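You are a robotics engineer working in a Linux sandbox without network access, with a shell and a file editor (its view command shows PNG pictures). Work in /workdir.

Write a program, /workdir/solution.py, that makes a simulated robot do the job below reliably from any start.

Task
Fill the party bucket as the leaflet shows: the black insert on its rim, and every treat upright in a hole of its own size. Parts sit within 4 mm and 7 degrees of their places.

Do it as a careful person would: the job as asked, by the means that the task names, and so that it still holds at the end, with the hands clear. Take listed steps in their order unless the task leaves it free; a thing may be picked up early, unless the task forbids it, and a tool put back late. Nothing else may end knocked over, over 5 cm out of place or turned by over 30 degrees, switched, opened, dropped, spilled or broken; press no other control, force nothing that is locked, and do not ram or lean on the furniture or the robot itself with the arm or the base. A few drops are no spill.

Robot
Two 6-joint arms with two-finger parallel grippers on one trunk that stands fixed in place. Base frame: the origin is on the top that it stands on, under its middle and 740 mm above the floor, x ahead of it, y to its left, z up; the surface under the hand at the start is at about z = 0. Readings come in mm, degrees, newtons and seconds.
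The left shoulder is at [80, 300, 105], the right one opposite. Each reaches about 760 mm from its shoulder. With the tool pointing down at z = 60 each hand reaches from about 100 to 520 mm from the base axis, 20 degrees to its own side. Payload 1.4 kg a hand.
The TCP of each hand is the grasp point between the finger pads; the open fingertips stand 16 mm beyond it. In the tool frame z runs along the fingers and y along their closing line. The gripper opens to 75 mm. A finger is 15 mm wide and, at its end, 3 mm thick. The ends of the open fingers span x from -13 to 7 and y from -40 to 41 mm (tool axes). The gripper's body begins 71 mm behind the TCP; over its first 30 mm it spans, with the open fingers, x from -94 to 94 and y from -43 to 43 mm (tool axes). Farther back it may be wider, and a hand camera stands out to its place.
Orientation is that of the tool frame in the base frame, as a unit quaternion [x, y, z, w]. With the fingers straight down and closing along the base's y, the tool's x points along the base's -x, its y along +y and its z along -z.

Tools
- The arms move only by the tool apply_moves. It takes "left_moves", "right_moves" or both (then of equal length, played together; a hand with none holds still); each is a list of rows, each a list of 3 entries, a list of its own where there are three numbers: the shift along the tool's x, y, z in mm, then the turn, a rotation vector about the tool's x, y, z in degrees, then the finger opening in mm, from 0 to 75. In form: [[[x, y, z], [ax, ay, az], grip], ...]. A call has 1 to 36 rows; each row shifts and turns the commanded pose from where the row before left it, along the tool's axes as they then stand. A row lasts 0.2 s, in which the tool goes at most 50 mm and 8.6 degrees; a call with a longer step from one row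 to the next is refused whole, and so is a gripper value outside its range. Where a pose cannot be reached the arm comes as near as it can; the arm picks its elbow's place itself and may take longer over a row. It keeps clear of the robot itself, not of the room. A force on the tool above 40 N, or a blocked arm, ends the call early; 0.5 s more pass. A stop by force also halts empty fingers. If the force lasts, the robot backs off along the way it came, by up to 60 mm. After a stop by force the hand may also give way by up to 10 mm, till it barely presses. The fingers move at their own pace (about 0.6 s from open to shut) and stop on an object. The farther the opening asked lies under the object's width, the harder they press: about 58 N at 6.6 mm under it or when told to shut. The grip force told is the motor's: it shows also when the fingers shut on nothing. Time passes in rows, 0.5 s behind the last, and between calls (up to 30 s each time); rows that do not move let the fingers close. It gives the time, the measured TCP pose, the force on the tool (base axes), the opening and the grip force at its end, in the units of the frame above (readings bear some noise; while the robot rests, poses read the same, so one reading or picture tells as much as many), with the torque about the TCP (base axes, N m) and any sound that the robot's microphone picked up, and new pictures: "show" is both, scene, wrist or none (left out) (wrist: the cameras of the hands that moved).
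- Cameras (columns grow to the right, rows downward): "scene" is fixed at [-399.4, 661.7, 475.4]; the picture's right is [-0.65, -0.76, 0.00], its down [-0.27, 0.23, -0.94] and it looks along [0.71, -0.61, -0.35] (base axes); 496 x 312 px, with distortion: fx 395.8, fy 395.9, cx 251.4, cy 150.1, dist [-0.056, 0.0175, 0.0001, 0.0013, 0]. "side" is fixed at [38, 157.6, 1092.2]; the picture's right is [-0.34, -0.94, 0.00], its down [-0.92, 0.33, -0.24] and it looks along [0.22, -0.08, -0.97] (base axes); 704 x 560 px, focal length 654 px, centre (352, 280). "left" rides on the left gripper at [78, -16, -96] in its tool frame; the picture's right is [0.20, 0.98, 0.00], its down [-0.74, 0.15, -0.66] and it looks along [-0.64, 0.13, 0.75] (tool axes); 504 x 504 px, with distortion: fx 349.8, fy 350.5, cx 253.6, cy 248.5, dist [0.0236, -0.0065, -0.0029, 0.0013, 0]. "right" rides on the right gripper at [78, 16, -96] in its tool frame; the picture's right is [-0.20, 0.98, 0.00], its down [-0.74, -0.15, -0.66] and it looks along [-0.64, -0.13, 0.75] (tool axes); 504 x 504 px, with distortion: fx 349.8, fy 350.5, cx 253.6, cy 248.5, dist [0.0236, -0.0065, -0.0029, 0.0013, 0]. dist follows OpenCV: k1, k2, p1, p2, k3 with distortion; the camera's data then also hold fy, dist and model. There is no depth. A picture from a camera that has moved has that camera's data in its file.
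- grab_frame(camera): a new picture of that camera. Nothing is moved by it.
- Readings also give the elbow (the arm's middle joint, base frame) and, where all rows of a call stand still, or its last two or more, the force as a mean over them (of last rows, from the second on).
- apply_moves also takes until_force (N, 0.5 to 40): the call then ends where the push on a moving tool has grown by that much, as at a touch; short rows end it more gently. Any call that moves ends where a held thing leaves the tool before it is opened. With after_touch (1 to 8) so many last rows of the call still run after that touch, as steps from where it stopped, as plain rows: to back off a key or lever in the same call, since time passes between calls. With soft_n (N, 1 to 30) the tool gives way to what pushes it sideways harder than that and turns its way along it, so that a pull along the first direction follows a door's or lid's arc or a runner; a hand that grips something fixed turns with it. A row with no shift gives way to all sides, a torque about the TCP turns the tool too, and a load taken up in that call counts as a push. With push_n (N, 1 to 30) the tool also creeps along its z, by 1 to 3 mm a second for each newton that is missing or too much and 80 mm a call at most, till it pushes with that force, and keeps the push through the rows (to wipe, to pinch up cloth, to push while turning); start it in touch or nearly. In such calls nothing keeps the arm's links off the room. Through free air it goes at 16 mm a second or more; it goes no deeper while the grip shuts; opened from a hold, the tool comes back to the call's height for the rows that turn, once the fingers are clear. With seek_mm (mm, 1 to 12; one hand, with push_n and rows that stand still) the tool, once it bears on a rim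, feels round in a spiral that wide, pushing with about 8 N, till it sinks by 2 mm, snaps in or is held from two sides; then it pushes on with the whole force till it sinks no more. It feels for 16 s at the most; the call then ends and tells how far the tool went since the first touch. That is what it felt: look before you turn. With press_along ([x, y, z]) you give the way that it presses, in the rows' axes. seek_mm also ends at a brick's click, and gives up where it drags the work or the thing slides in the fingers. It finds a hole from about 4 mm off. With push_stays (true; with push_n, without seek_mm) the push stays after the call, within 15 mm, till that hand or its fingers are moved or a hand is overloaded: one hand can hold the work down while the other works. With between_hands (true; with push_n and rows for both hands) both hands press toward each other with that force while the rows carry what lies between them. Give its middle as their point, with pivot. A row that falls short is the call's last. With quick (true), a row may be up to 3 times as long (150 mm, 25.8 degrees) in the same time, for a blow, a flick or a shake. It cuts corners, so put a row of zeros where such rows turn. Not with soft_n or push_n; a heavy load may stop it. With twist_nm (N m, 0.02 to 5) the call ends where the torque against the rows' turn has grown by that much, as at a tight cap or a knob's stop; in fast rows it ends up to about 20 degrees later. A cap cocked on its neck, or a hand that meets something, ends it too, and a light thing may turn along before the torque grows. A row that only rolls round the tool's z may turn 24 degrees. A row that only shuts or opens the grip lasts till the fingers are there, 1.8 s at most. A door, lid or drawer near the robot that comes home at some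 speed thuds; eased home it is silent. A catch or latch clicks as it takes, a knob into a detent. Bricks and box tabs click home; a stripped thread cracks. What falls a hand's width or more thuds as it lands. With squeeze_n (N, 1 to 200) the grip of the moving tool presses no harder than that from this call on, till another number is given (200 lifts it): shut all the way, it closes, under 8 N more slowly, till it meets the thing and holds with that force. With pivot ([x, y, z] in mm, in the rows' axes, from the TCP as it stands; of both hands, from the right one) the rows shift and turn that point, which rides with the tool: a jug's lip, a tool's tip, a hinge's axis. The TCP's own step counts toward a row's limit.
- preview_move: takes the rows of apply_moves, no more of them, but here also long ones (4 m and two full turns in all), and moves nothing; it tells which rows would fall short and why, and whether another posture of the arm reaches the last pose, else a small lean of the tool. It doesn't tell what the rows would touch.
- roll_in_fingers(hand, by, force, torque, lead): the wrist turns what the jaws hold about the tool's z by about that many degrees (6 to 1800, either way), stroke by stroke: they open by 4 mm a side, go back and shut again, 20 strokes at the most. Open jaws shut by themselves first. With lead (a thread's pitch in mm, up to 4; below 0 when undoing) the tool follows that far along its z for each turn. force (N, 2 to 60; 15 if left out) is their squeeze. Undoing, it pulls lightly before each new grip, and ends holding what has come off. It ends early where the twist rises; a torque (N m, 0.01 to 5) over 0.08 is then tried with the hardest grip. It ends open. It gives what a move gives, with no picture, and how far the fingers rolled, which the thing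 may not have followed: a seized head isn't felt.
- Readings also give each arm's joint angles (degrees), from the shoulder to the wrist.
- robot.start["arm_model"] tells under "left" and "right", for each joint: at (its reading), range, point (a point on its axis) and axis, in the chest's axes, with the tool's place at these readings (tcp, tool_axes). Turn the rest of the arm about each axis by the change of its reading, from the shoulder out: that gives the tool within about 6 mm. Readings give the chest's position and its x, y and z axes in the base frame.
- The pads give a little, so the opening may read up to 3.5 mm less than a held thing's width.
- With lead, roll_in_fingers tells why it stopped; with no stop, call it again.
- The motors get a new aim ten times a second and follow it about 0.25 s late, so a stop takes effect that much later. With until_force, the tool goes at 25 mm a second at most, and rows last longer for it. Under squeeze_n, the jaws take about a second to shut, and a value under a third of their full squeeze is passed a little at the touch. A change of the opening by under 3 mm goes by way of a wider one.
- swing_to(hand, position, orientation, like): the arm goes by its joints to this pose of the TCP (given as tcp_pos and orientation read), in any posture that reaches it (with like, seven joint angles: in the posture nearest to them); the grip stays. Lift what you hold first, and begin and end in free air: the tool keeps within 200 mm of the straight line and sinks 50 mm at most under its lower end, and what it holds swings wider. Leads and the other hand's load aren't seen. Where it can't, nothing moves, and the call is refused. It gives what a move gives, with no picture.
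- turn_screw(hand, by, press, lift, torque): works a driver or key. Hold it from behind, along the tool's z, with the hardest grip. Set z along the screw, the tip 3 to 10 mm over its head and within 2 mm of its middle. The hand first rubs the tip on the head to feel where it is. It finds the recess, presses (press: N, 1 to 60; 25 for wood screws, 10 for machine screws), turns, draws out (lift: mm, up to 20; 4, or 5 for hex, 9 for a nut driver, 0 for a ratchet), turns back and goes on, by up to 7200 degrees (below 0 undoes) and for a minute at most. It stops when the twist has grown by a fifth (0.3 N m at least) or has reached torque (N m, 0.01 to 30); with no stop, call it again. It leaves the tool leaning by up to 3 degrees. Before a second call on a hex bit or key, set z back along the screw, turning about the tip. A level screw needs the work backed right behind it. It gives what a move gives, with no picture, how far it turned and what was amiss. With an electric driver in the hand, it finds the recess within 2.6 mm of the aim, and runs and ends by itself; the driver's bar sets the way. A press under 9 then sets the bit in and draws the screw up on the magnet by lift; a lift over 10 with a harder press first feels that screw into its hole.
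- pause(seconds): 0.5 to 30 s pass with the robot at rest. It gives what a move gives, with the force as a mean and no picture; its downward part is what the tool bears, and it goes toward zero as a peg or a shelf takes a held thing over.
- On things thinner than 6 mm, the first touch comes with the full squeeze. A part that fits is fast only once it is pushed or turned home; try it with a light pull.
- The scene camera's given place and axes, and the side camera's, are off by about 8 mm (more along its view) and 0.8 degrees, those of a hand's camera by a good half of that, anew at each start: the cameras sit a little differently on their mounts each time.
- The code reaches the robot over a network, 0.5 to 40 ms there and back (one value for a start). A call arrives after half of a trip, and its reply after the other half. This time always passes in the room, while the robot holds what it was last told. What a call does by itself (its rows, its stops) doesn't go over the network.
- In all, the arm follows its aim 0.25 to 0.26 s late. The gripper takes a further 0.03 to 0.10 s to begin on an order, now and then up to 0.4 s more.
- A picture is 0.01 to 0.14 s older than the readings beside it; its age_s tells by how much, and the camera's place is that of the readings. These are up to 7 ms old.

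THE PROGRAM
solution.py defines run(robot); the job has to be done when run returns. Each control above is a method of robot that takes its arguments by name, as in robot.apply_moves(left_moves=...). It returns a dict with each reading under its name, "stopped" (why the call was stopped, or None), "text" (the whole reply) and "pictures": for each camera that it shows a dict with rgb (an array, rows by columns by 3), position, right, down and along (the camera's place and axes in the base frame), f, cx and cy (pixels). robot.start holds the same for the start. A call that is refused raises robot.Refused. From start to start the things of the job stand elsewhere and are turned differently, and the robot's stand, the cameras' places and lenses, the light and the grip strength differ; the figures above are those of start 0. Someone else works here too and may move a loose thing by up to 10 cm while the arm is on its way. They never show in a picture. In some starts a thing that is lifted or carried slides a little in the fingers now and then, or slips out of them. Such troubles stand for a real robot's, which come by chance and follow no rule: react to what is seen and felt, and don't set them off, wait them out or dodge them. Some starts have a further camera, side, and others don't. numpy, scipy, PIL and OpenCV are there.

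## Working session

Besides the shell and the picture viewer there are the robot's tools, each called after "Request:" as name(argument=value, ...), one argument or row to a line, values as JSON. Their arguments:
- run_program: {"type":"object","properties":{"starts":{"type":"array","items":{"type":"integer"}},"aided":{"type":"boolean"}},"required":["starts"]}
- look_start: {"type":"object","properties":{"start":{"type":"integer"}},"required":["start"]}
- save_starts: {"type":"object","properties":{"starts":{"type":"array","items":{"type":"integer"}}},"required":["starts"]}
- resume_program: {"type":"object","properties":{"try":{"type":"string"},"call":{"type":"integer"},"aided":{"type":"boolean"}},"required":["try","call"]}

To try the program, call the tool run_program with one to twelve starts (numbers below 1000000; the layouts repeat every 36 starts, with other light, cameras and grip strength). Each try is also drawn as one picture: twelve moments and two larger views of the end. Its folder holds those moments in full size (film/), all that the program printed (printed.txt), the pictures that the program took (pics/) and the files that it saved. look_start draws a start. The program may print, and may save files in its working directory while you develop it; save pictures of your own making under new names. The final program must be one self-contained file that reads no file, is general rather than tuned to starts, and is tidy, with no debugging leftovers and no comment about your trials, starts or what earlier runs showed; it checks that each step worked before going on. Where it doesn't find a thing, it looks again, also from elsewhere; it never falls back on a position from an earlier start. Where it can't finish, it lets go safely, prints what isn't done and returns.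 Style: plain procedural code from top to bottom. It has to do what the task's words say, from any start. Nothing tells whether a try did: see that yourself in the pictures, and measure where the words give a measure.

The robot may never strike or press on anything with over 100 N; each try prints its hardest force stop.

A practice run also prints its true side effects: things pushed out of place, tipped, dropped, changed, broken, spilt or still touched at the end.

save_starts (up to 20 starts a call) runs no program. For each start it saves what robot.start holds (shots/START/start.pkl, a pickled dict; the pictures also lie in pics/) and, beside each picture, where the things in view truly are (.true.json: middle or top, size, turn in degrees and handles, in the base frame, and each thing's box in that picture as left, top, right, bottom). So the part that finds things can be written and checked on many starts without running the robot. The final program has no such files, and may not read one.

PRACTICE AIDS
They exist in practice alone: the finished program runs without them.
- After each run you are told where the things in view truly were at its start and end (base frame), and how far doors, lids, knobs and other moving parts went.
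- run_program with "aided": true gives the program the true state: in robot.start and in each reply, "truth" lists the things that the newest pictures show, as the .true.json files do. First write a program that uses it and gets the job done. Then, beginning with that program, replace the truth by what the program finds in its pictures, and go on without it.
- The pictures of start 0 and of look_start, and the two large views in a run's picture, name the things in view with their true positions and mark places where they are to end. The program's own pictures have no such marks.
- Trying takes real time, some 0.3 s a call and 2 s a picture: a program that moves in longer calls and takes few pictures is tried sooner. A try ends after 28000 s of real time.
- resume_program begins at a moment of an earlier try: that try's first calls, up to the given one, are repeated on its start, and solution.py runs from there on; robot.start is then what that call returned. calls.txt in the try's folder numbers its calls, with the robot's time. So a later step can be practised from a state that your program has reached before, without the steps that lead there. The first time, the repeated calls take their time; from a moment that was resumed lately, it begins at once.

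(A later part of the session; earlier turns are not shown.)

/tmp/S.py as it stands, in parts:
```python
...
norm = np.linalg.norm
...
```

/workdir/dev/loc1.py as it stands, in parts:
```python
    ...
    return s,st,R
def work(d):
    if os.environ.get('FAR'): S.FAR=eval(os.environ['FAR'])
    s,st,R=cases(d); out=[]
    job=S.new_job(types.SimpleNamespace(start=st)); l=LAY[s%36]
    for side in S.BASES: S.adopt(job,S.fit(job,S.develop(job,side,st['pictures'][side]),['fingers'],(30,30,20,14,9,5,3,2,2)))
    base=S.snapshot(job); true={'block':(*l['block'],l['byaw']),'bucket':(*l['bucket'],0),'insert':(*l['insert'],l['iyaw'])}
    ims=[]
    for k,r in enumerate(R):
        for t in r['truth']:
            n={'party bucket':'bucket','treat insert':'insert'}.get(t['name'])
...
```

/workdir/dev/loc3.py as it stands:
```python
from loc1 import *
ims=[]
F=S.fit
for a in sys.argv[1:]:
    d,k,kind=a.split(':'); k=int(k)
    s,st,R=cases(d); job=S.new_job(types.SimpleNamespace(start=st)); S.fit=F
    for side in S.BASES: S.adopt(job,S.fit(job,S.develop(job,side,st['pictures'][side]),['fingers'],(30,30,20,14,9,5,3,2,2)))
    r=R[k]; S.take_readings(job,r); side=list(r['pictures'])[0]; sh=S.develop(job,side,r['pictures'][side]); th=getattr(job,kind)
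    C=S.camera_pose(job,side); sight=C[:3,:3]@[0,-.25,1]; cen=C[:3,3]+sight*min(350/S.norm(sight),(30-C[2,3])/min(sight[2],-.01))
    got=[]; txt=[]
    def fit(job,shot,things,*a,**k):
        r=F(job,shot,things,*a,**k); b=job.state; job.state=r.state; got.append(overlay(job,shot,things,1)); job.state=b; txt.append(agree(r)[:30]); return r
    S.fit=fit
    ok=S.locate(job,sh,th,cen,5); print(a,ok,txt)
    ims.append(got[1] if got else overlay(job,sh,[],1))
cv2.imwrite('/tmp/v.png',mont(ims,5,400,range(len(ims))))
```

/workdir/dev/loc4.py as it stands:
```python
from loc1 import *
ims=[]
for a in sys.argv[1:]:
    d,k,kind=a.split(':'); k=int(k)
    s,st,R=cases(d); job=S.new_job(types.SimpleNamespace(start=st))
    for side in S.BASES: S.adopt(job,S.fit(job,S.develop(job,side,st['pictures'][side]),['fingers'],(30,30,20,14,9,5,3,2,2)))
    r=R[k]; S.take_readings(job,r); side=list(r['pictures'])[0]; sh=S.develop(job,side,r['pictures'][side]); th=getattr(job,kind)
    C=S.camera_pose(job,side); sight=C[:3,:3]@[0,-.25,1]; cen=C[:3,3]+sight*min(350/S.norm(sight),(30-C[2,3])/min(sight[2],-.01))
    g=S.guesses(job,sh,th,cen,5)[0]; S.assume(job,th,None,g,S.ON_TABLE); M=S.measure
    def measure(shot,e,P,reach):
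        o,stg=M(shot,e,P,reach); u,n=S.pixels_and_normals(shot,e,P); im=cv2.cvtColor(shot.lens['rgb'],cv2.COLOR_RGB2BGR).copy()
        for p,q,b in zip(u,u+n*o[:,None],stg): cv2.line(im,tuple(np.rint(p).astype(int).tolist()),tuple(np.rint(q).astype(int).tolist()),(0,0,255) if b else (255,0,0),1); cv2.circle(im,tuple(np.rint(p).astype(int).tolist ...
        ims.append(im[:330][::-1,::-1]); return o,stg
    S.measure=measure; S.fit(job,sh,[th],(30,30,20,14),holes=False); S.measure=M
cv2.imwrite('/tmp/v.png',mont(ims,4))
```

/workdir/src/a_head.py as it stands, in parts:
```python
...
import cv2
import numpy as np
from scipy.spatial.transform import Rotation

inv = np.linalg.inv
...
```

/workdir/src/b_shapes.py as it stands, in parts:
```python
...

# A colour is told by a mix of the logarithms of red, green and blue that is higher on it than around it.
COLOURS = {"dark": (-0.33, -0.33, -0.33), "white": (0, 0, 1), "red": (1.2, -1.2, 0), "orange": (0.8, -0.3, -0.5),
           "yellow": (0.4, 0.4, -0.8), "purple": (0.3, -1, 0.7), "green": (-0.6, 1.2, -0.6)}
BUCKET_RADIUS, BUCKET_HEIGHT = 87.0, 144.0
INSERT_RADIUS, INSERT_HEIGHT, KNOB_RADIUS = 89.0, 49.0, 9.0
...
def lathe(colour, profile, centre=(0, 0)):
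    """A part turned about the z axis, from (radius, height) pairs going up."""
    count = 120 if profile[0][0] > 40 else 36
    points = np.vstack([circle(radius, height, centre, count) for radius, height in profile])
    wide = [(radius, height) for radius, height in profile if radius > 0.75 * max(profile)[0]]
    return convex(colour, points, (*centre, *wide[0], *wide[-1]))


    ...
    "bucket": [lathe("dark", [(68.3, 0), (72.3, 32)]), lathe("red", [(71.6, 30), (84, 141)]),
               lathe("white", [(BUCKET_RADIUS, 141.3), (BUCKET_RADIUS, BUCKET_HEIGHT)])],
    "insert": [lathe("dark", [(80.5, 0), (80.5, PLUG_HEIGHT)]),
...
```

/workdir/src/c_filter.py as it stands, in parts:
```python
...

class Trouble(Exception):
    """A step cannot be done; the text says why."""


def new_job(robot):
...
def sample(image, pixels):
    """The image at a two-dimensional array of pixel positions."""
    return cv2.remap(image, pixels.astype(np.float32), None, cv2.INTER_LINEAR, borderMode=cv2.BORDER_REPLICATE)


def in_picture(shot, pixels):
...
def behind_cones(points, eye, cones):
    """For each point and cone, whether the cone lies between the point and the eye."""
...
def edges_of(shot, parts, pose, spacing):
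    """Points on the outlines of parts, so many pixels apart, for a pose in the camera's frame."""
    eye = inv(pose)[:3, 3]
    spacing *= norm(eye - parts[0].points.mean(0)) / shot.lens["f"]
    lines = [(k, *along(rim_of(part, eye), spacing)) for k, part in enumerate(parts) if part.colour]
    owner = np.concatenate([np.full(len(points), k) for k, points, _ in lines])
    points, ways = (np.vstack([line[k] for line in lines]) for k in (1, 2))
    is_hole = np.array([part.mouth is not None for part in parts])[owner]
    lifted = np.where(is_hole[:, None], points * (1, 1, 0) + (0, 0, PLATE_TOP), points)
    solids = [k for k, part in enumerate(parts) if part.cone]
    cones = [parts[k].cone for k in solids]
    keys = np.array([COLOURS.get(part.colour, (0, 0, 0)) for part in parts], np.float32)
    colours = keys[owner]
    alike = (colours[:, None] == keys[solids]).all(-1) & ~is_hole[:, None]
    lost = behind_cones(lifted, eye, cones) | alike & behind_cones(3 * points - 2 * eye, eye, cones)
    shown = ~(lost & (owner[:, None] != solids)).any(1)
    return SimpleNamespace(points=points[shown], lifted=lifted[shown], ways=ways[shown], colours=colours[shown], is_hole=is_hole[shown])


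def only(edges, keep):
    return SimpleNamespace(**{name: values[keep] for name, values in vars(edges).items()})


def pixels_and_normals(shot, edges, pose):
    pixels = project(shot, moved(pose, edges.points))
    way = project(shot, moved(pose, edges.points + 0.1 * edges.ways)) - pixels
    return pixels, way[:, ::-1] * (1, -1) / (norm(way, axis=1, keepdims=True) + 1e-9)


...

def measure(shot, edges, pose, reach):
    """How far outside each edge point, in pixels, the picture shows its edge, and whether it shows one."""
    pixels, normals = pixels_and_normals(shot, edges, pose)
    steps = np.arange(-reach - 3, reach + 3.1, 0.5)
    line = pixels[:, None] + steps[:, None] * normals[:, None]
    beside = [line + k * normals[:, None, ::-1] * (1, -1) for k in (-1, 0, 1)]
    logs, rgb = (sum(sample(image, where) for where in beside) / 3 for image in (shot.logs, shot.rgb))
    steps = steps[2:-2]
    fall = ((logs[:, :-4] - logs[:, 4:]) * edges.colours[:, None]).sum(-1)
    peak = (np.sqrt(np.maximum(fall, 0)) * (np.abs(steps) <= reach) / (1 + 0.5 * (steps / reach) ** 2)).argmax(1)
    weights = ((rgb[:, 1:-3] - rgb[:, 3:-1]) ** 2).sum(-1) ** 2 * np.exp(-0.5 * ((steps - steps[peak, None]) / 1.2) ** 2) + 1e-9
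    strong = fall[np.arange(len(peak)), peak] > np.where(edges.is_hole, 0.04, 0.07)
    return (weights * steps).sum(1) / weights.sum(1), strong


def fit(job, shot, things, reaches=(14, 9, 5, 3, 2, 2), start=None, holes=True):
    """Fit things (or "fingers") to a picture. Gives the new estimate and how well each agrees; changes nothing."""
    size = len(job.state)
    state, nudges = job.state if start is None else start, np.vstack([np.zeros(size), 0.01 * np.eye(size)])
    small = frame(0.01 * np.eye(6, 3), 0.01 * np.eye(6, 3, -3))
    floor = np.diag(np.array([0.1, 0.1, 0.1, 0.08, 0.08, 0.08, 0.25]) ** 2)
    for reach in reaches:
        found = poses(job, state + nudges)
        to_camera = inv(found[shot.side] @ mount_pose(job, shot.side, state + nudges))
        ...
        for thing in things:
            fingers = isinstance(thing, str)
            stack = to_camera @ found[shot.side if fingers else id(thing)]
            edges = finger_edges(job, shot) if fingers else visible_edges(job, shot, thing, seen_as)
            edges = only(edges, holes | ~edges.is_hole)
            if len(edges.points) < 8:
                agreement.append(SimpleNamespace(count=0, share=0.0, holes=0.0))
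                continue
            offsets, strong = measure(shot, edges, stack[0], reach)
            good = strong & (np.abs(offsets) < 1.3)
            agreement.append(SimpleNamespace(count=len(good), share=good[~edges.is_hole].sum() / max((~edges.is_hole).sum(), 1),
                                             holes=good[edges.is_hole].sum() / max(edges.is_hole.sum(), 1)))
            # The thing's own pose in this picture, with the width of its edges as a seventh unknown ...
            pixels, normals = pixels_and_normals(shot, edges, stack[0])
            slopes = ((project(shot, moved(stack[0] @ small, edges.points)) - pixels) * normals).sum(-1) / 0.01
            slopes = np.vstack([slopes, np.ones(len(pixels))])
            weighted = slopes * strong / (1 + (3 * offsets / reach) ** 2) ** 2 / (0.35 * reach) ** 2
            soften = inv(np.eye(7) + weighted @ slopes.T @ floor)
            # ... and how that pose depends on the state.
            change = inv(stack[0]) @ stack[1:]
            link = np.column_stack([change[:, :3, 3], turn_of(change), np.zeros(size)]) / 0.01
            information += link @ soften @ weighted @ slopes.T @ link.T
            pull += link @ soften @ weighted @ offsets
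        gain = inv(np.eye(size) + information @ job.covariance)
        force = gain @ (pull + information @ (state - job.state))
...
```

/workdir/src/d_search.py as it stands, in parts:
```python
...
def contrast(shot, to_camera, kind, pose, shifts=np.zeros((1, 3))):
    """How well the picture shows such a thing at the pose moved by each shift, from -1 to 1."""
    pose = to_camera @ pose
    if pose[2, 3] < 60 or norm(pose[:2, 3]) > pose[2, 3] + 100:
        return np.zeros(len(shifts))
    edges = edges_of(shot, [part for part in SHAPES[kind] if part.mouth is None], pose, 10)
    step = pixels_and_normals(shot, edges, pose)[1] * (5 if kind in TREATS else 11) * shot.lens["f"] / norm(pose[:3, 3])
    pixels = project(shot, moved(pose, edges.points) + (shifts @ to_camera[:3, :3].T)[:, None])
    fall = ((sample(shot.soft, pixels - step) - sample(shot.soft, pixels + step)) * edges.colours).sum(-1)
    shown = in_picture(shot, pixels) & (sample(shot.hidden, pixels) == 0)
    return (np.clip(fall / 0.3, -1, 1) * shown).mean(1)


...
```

View /tmp/v.png

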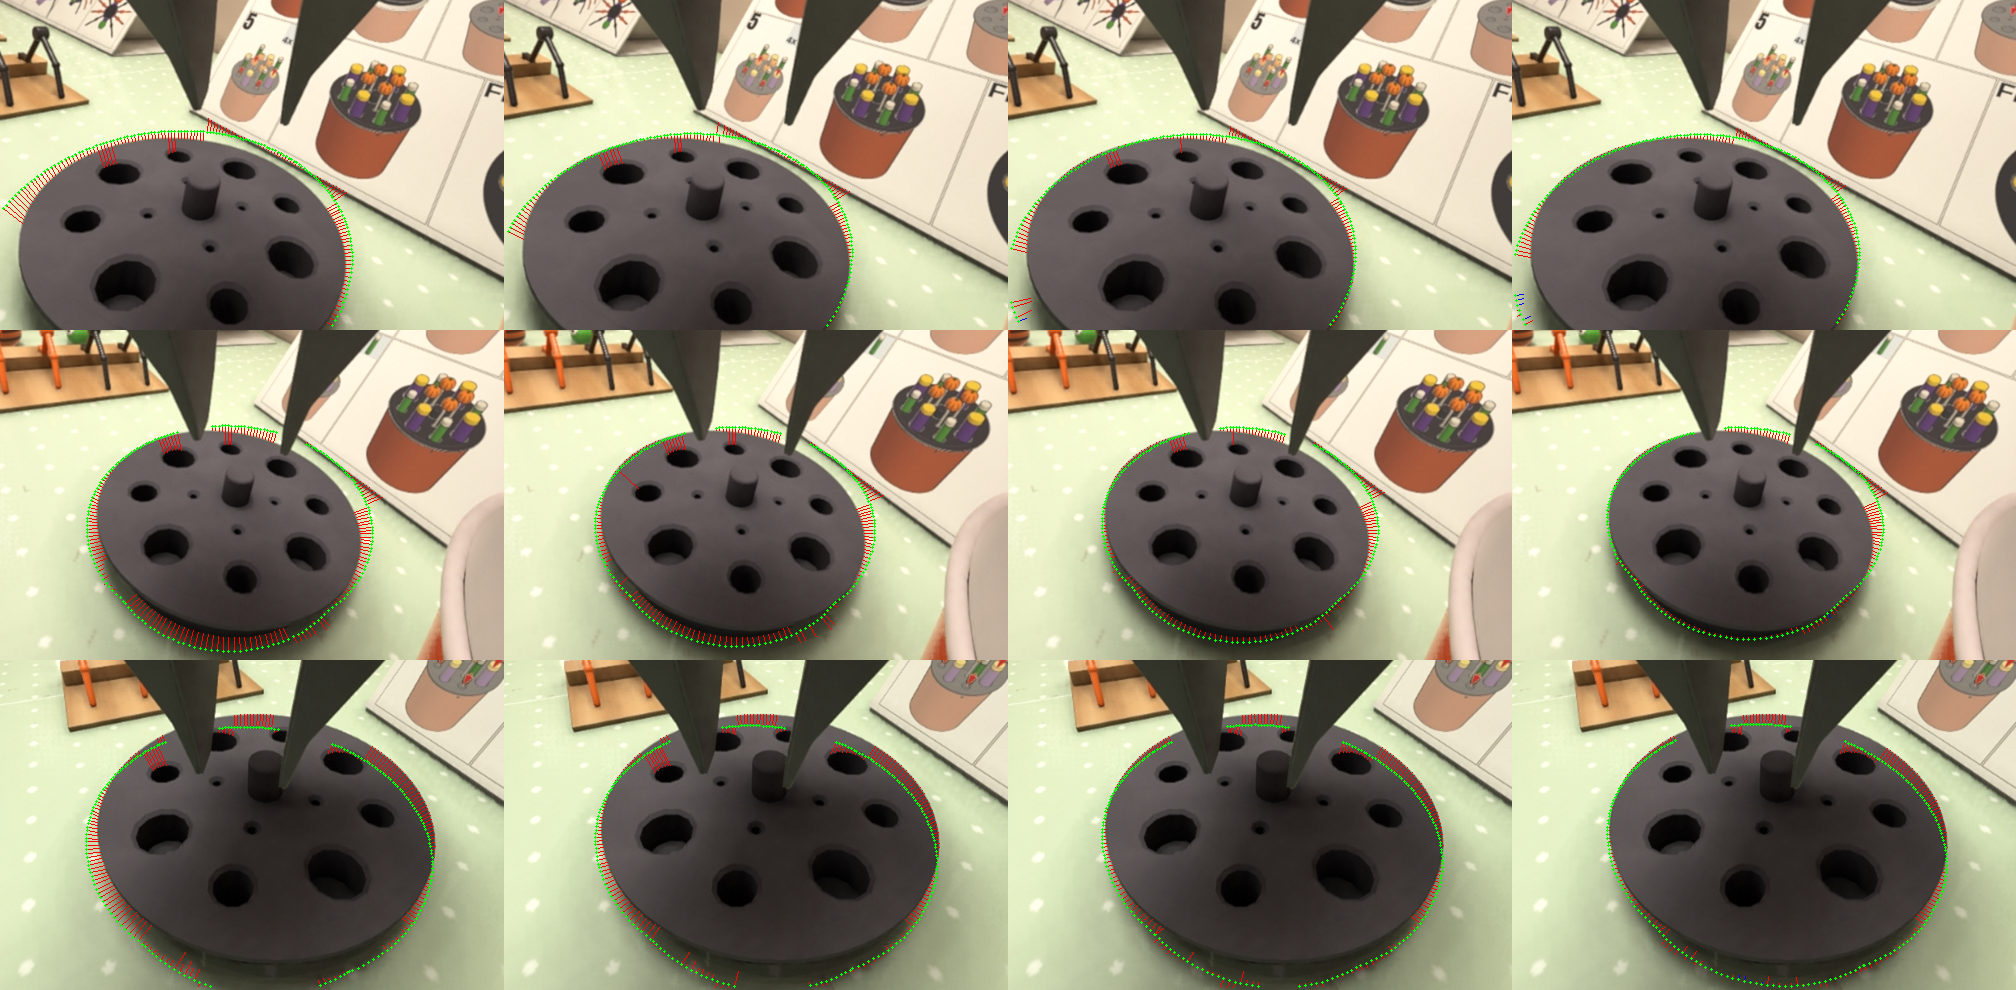

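```bash
cd /workdir; cp src/c_filter.py /tmp/c_old.py; python3 - <<'EOF'
s=open('src/c_filter.py').read()
old=s[s.index('def measure(shot, edges, pose, reach):'):s.index('def fit(job, shot, things')]
new='''def measure(shot, edges, pose, reach):
    """How far outside each edge point, in pixels, the picture shows its edge, and how strongly, from 0 to 1."""
    pixels, normals = pixels_and_normals(shot, edges, pose)
    width = 2 + reach // 2
    steps = np.arange(-2 * reach - width - 4, 2 * reach + width + 5) / 2
    line = pixels[:, None] + steps[:, None] * normals[:, None]
    beside = [line + k * normals[:, None, ::-1] * (1, -1) for k in (-1, 0, 1)]
    logs, rgb = (sum(sample(image, where) for where in beside) / 3 for image in (shot.logs, shot.rgb))
    means = sliding_window_view((logs * edges.colours[:, None]).sum(-1), width, axis=1).mean(-1)
    fall = means[:, :-width - 1] - means[:, width + 1:]
    steps, slope = steps[width:-width], (rgb[:, :-2] - rgb[:, 2:])[:, width - 1:1 - width]
    peak = (np.sqrt(np.maximum(fall, 0)) * (np.abs(steps) <= reach) / (1 + 0.5 * (steps / reach) ** 2)).argmax(1)
    weights = (slope ** 2).sum(-1) ** 2 * np.exp(-0.5 * ((steps - steps[peak, None]) / 1.2) ** 2) + 1e-9
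    fall = fall[np.arange(len(peak)), peak]
    strength = (fall > np.where(edges.is_hole, 0.04, 0.07)) * np.minimum(fall / (0.03 * reach), 1)
    return (weights * steps).sum(1) / weights.sum(1), strength


'''
s=s.replace(old,new)
s=s.replace('''offsets, strong = measure(shot, edges, stack[0], reach)
            good = strong & (np.abs(offsets) < 1.3)''','''offsets, strength = measure(shot, edges, stack[0], reach)
            good = (strength > 0) & (np.abs(offsets) < 1.3)''').replace('slopes * strong / (1 + (3 * offsets / reach) ** 2) ** 2','slopes * strength / (1 + (ROB * offsets / reach) ** 2) ** 2')
s=s.replace('class Trouble','ROB = 3\n\n\nclass Trouble')
open('src/c_filter.py','w').write(s)
s=open('src/a_head.py').read().replace('import numpy as np\n','import numpy as np\nfrom numpy.lib.stride_tricks import sliding_window_view\n'); open('src/a_head.py','w').write(s)
s=open('dev/loc1.py').read().replace("def work(d):","def work(d):\n    exec(os.environ.get('SET',''))"); open('dev/loc1.py','w').write(s)
EOF
export OMP_NUM_THREADS=1 OPENBLAS_NUM_THREADS=1; time python3 dev/loc1.py;  SET="S.ROB=2" python3 dev/loc1.py
```

```text
bucket visible 25 missed [('0', 5, 0.78), ('17', 4, 0.68), ('5', 1, 0.81), ('5', 8, 0.79), ('33', 2, 0.84)]
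   found 24 bad [('1', 20, 0.39, [67.0, 0.0])]
insert visible 88 missed [('5', 0, 1.0), ('10', 0, 0.73), ('1', 1, 0.82), ('1', 4, 0.88), ('6', 0, 0.78), ('6', 5, 0.88), ('6', 17, 0.89)]
   found 85 bad []
block visible 57 missed []
   found 65 bad []
bucket visible 25 missed [('0', 5, 0.78), ('17', 4, 0.68), ('5', 1, 0.81), ('5', 7, 0.81), ('5', 8, 0.79), ('33', 2, 0.84), ('4', 35, 0.75)]
   found 21 bad []
insert visible 87 missed [('1', 1, 0.81)]
   found 90 bad []
block visible 57 missed []
   found 65 bad []
real	2m42.464s
user	4m38.753s
sys	0m16.050s
```

```bash
cd /workdir; export OMP_NUM_THREADS=1 OPENBLAS_NUM_THREADS=1; sed -i 's/^ROB = 3/ROB = 2/' src/c_filter.py; sed -i 's/im\[:330\]/im[:380]/; s/(30,30,20,14),holes/(30,30,20,14,9),holes/; s/mont(ims,4)/mont(ims,5,400)/' dev/loc4.py; python3 dev/loc4.py 009_start0:5:bucket 010_start5:1:bucket 010_start5:8:bucket 010_start33:2:bucket
```

```text
(no output)
```

View /tmp/v.png

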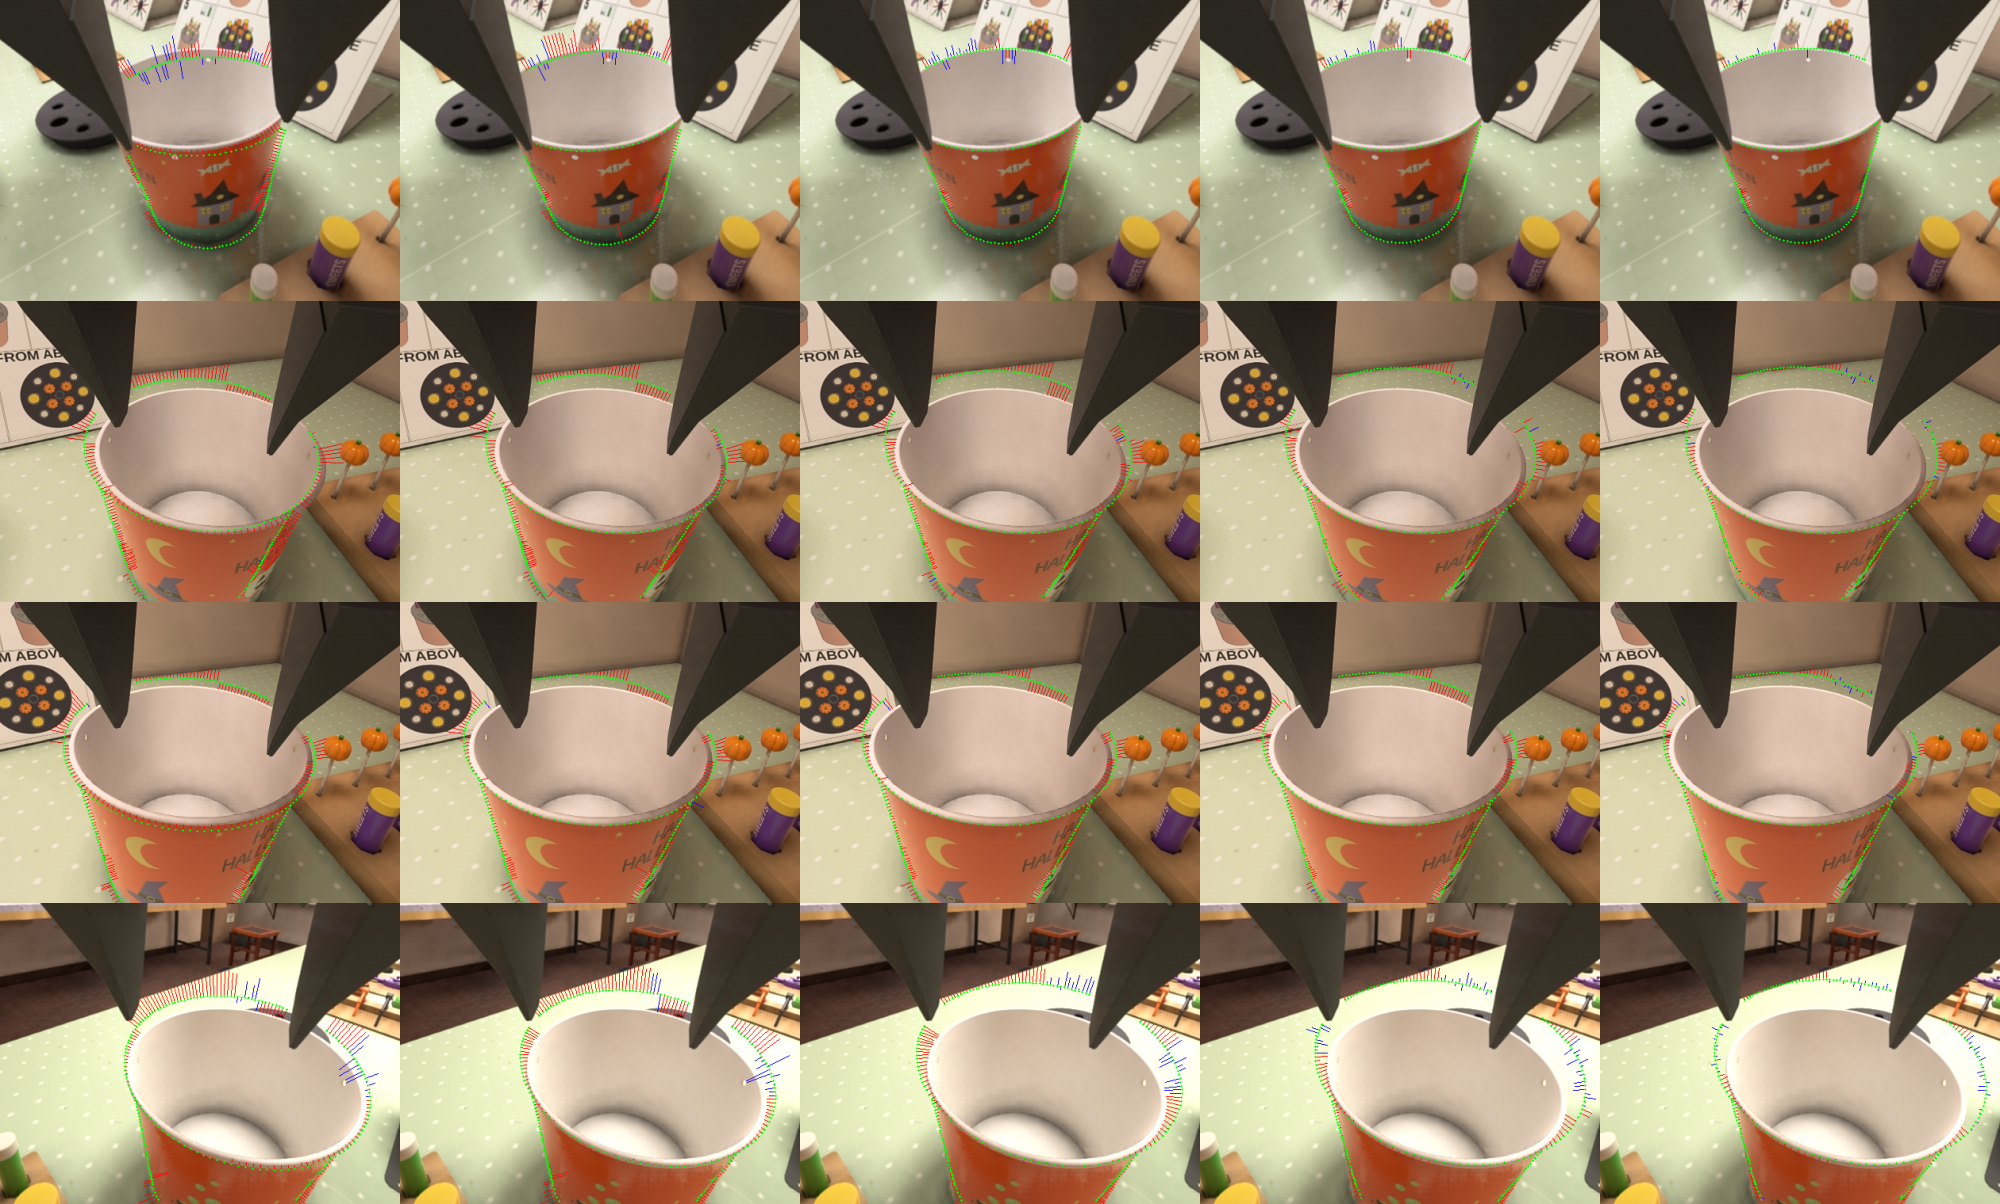

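```bash
cd /workdir; python3 - <<'EOF'
s=open('src/c_filter.py').read()
s=s.replace('''    alike = (colours[:, None] == keys[solids]).all(-1) & ~is_hole[:, None]
    lost = behind_cones(lifted, eye, cones) | alike & behind_cones(3 * points - 2 * eye, eye, cones)
    shown = ~(lost & (owner[:, None] != solids)).any(1)
''','''    others = owner[:, None] != solids
    backed = behind_cones(3 * points - 2 * eye, eye, cones) & others & ~is_hole[:, None]
    alike = (colours[:, None] == keys[solids]).all(-1)
    shown = ~(behind_cones(lifted, eye, cones) & others | backed & alike).any(1)
    shown &= backed.any(1) | (colours != COLOURS["trim"]).any(1)
''')
s=s.replace('''    means = sliding_window_view((logs * edges.colours[:, None]).sum(-1), width, axis=1).mean(-1)
    fall = means[:, :-width - 1] - means[:, width + 1:]
''','''    means = sliding_window_view(logs, width, axis=1).mean(-1)
    fall = means[:, :-width - 1] - means[:, width + 1:]
    fall = np.where(edges.colours.any(1)[:, None], (fall * edges.colours[:, None]).sum(-1), 0.5 * norm(fall, axis=-1))
''')
s=s.replace('ROB = 2\n\n\n','').replace('(ROB * offsets','(2 * offsets')
open('src/c_filter.py','w').write(s)
s=open('src/b_shapes.py').read()
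s=s.replace('''# A colour is told by a mix of the logarithms of red, green and blue that is higher on it than around it.
COLOURS = {"dark": (-0.33, -0.33, -0.33), "white": (0, 0, 1), "red": (1.2, -1.2, 0), "orange": (0.8, -0.3, -0.5),
           "yellow": (0.4, 0.4, -0.8), "purple": (0.3, -1, 0.7), "green": (-0.6, 1.2, -0.6)}''','''# A colour is told by a mix of the logarithms of red, green and blue that is higher on it than around it.
# Pale parts are told by any contrast, and the bucket's white trim only where the bucket lies behind it.
COLOURS = {"dark": (-0.33, -0.33, -0.33), "red": (1.2, -1.2, 0), "orange": (0.8, -0.3, -0.5), "yellow": (0.4, 0.4, -0.8),
           "purple": (0.3, -1, 0.7), "green": (-0.6, 1.2, -0.6), "pale": (0, 0, 0), "trim": (-0.5, 0.5, 0.5)}''')
s=s.replace('lathe("white", [(BUCKET','lathe("trim", [(BUCKET').replace('lathe("white"','lathe("pale"')
open('src/b_shapes.py','w').write(s)
EOF
export OMP_NUM_THREADS=1 OPENBLAS_NUM_THREADS=1; time python3 dev/loc1.py
```

```text
multiprocessing.pool.RemoteTraceback: 
"""
Traceback (most recent call last):
  File "/workdir/dev/loc1.py", line 36, in work
    ok=S.locate(job,sh,th,cen,5)
  File "/tmp/S.py", line 600, in locate
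    for guess in guesses(job, shot, thing, centre, tiles):
                 ~~~~~~~^^^^^^^^^^^^^^^^^^^^^^^^^^^^^^^^^
  File "/tmp/S.py", line 558, in guesses
    scores = np.mean([contrast_map(shot, to_camera, kind, pose, corner, tiles) for kind, pose in parts], axis=0)
                      ~~~~~~~~~~~~^^^^^^^^^^^^^^^^^^^^^^^^^^^^^^^^^^^^^^^^^^^^
  File "/tmp/S.py", line 526, in contrast_map
    return np.block([[contrast(shot, to_camera, kind, frame((corner[0] + x, corner[1] + y, 0)) @ pose, shifts).reshape(TILE, TILE)
                      ~~~~~~~~^^^^^^^^^^^^^^^^^^^^^^^^^^^^^^^^^^^^^^^^^^^^^^^^^^^^^^^^^^^^^^^^^^^^^^^^^^^^^^^^
  File "/tmp/S.py", line 516, in contrast
    fall = ((sample(shot.soft, pixels - step) - sample(shot.soft, pixels + step)) * edges.colours).sum(-1)
             ~~~~~~^^^^^^^^^^^^^^^^^^^^^^^^^^
  File "/tmp/S.py", line 335, in sample
    return cv2.remap(image, pixels.astype(np.float32), None, cv2.INTER_LINEAR, borderMode=cv2.BORDER_REPLICATE)
           ~~~~~~~~~^^^^^^^^^^^^^^^^^^^^^^^^^^^^^^^^^^^^^^^^^^^^^^^^^^^^^^^^^^^^^^^^^^^^^^^^^^^^^^^^^^^^^^^^^^^
cv2.error: OpenCV(4.12.0) /io/opencv/modules/imgproc/src/imgwarp.cpp:1703: error: (-215:Assertion failed) !_map1.empty() in function 'remap'

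"""

The above exception was the direct cause of the following exception:

Traceback (most recent call last):
  File "/workdir/dev/loc1.py", line 45, in <module>
    O=sum(Pool(2).map(work,D,1),[])
          ~~~~~~~~~~~^^^^^^^^^^
cv2.error: OpenCV(4.12.0) /io/opencv/modules/imgproc/src/imgwarp.cpp:1703: error: (-215:Assertion failed) !_map1.empty() in function 'remap'


real	0m3.559s
user	0m4.208s
sys	0m1.241s
```

```bash
cd /workdir; python3 - <<'EOF'
s=open('src/c_filter.py').read()
s=s.replace('''    """The image at a two-dimensional array of pixel positions."""
''','''    """The image at a two-dimensional array of pixel positions."""
    if not pixels.size:
        return np.zeros(pixels.shape[:2] + image.shape[2:])
''')
open('src/c_filter.py','w').write(s)
s=open('src/d_search.py').read()
s=s.replace('''pose, 10)
    step''','''pose, 10)
    edges = only(edges, edges.colours.any(1))
    step''').replace('''* shown).mean(1)
''','''* shown).sum(1) / max(len(edges.points), 1)
''')
open('src/d_search.py','w').write(s)
EOF
export OMP_NUM_THREADS=1 OPENBLAS_NUM_THREADS=1; time python3 dev/loc1.py
```

```text
bucket visible 33 missed [('25', 4, 0.7), ('2', 32, 0.65), ('2', 36, 0.76), ('6', 29, 0.68)]
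   found 30 bad []
insert visible 87 missed [('1', 1, 0.81)]
   found 90 bad []
block visible 57 missed []
   found 65 bad []/workdir/dev/loc1.py:30: RuntimeWarning: Mean of empty slice.
  e=S.edges_of(sh,[p for p in S.SHAPES[th.kind] if p.mouth is None],P,4); u=S.project(sh,S.moved(P,e.points)); vis=(S.in_picture(sh,u)&(S.sample(sh.hidden,u[None])[0]==0)).mean()
numpy/_core/_methods.py:144: RuntimeWarning: invalid value encountered in scalar divide
  ret = ret.dtype.type(ret / rcount)

real	2m55.558s
user	5m18.381s
sys	0m10.060s
```

```bash
cd /workdir; export OMP_NUM_THREADS=1 OPENBLAS_NUM_THREADS=1; python3 dev/loc3.py 010_start25:4:bucket 005_start2:32:bucket 005_start2:36:bucket 005_start6:29:bucket 010_start5:8:bucket
```

```text
010_start25:4:bucket False ['76:0.86 s=1.2', '75:0.84 s=1.4', '71:0.41 s=3.0', '72:0.65 s=2.9', '149:0.42 s=0.9', '150:0.45 s=0.7']
005_start2:32:bucket False ['79:0.77 s=0.5', '79:0.82 s=0.5', '80:0.68 s=0.7', '78:0.72 s=0.8', '168:0.20 s=1.3', '172:0.23 s=1.4']
005_start2:36:bucket False ['92:0.52 s=0.7', '78:0.72 s=1.7', '116:0.28 s=1.6', '114:0.33 s=1.6', '116:0.24 s=1.6', '115:0.31 s=1.8']
005_start6:29:bucket False ['79:0.89 s=1.1', '77:0.91 s=1.2', '92:0.30 s=0.9', '101:0.28 s=1.6', '105:0.19 s=1.8', '104:0.27 s=1.5']
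010_start5:8:bucket True ['122:0.69 s=0.5', '119:0.68 s=0.7']
```

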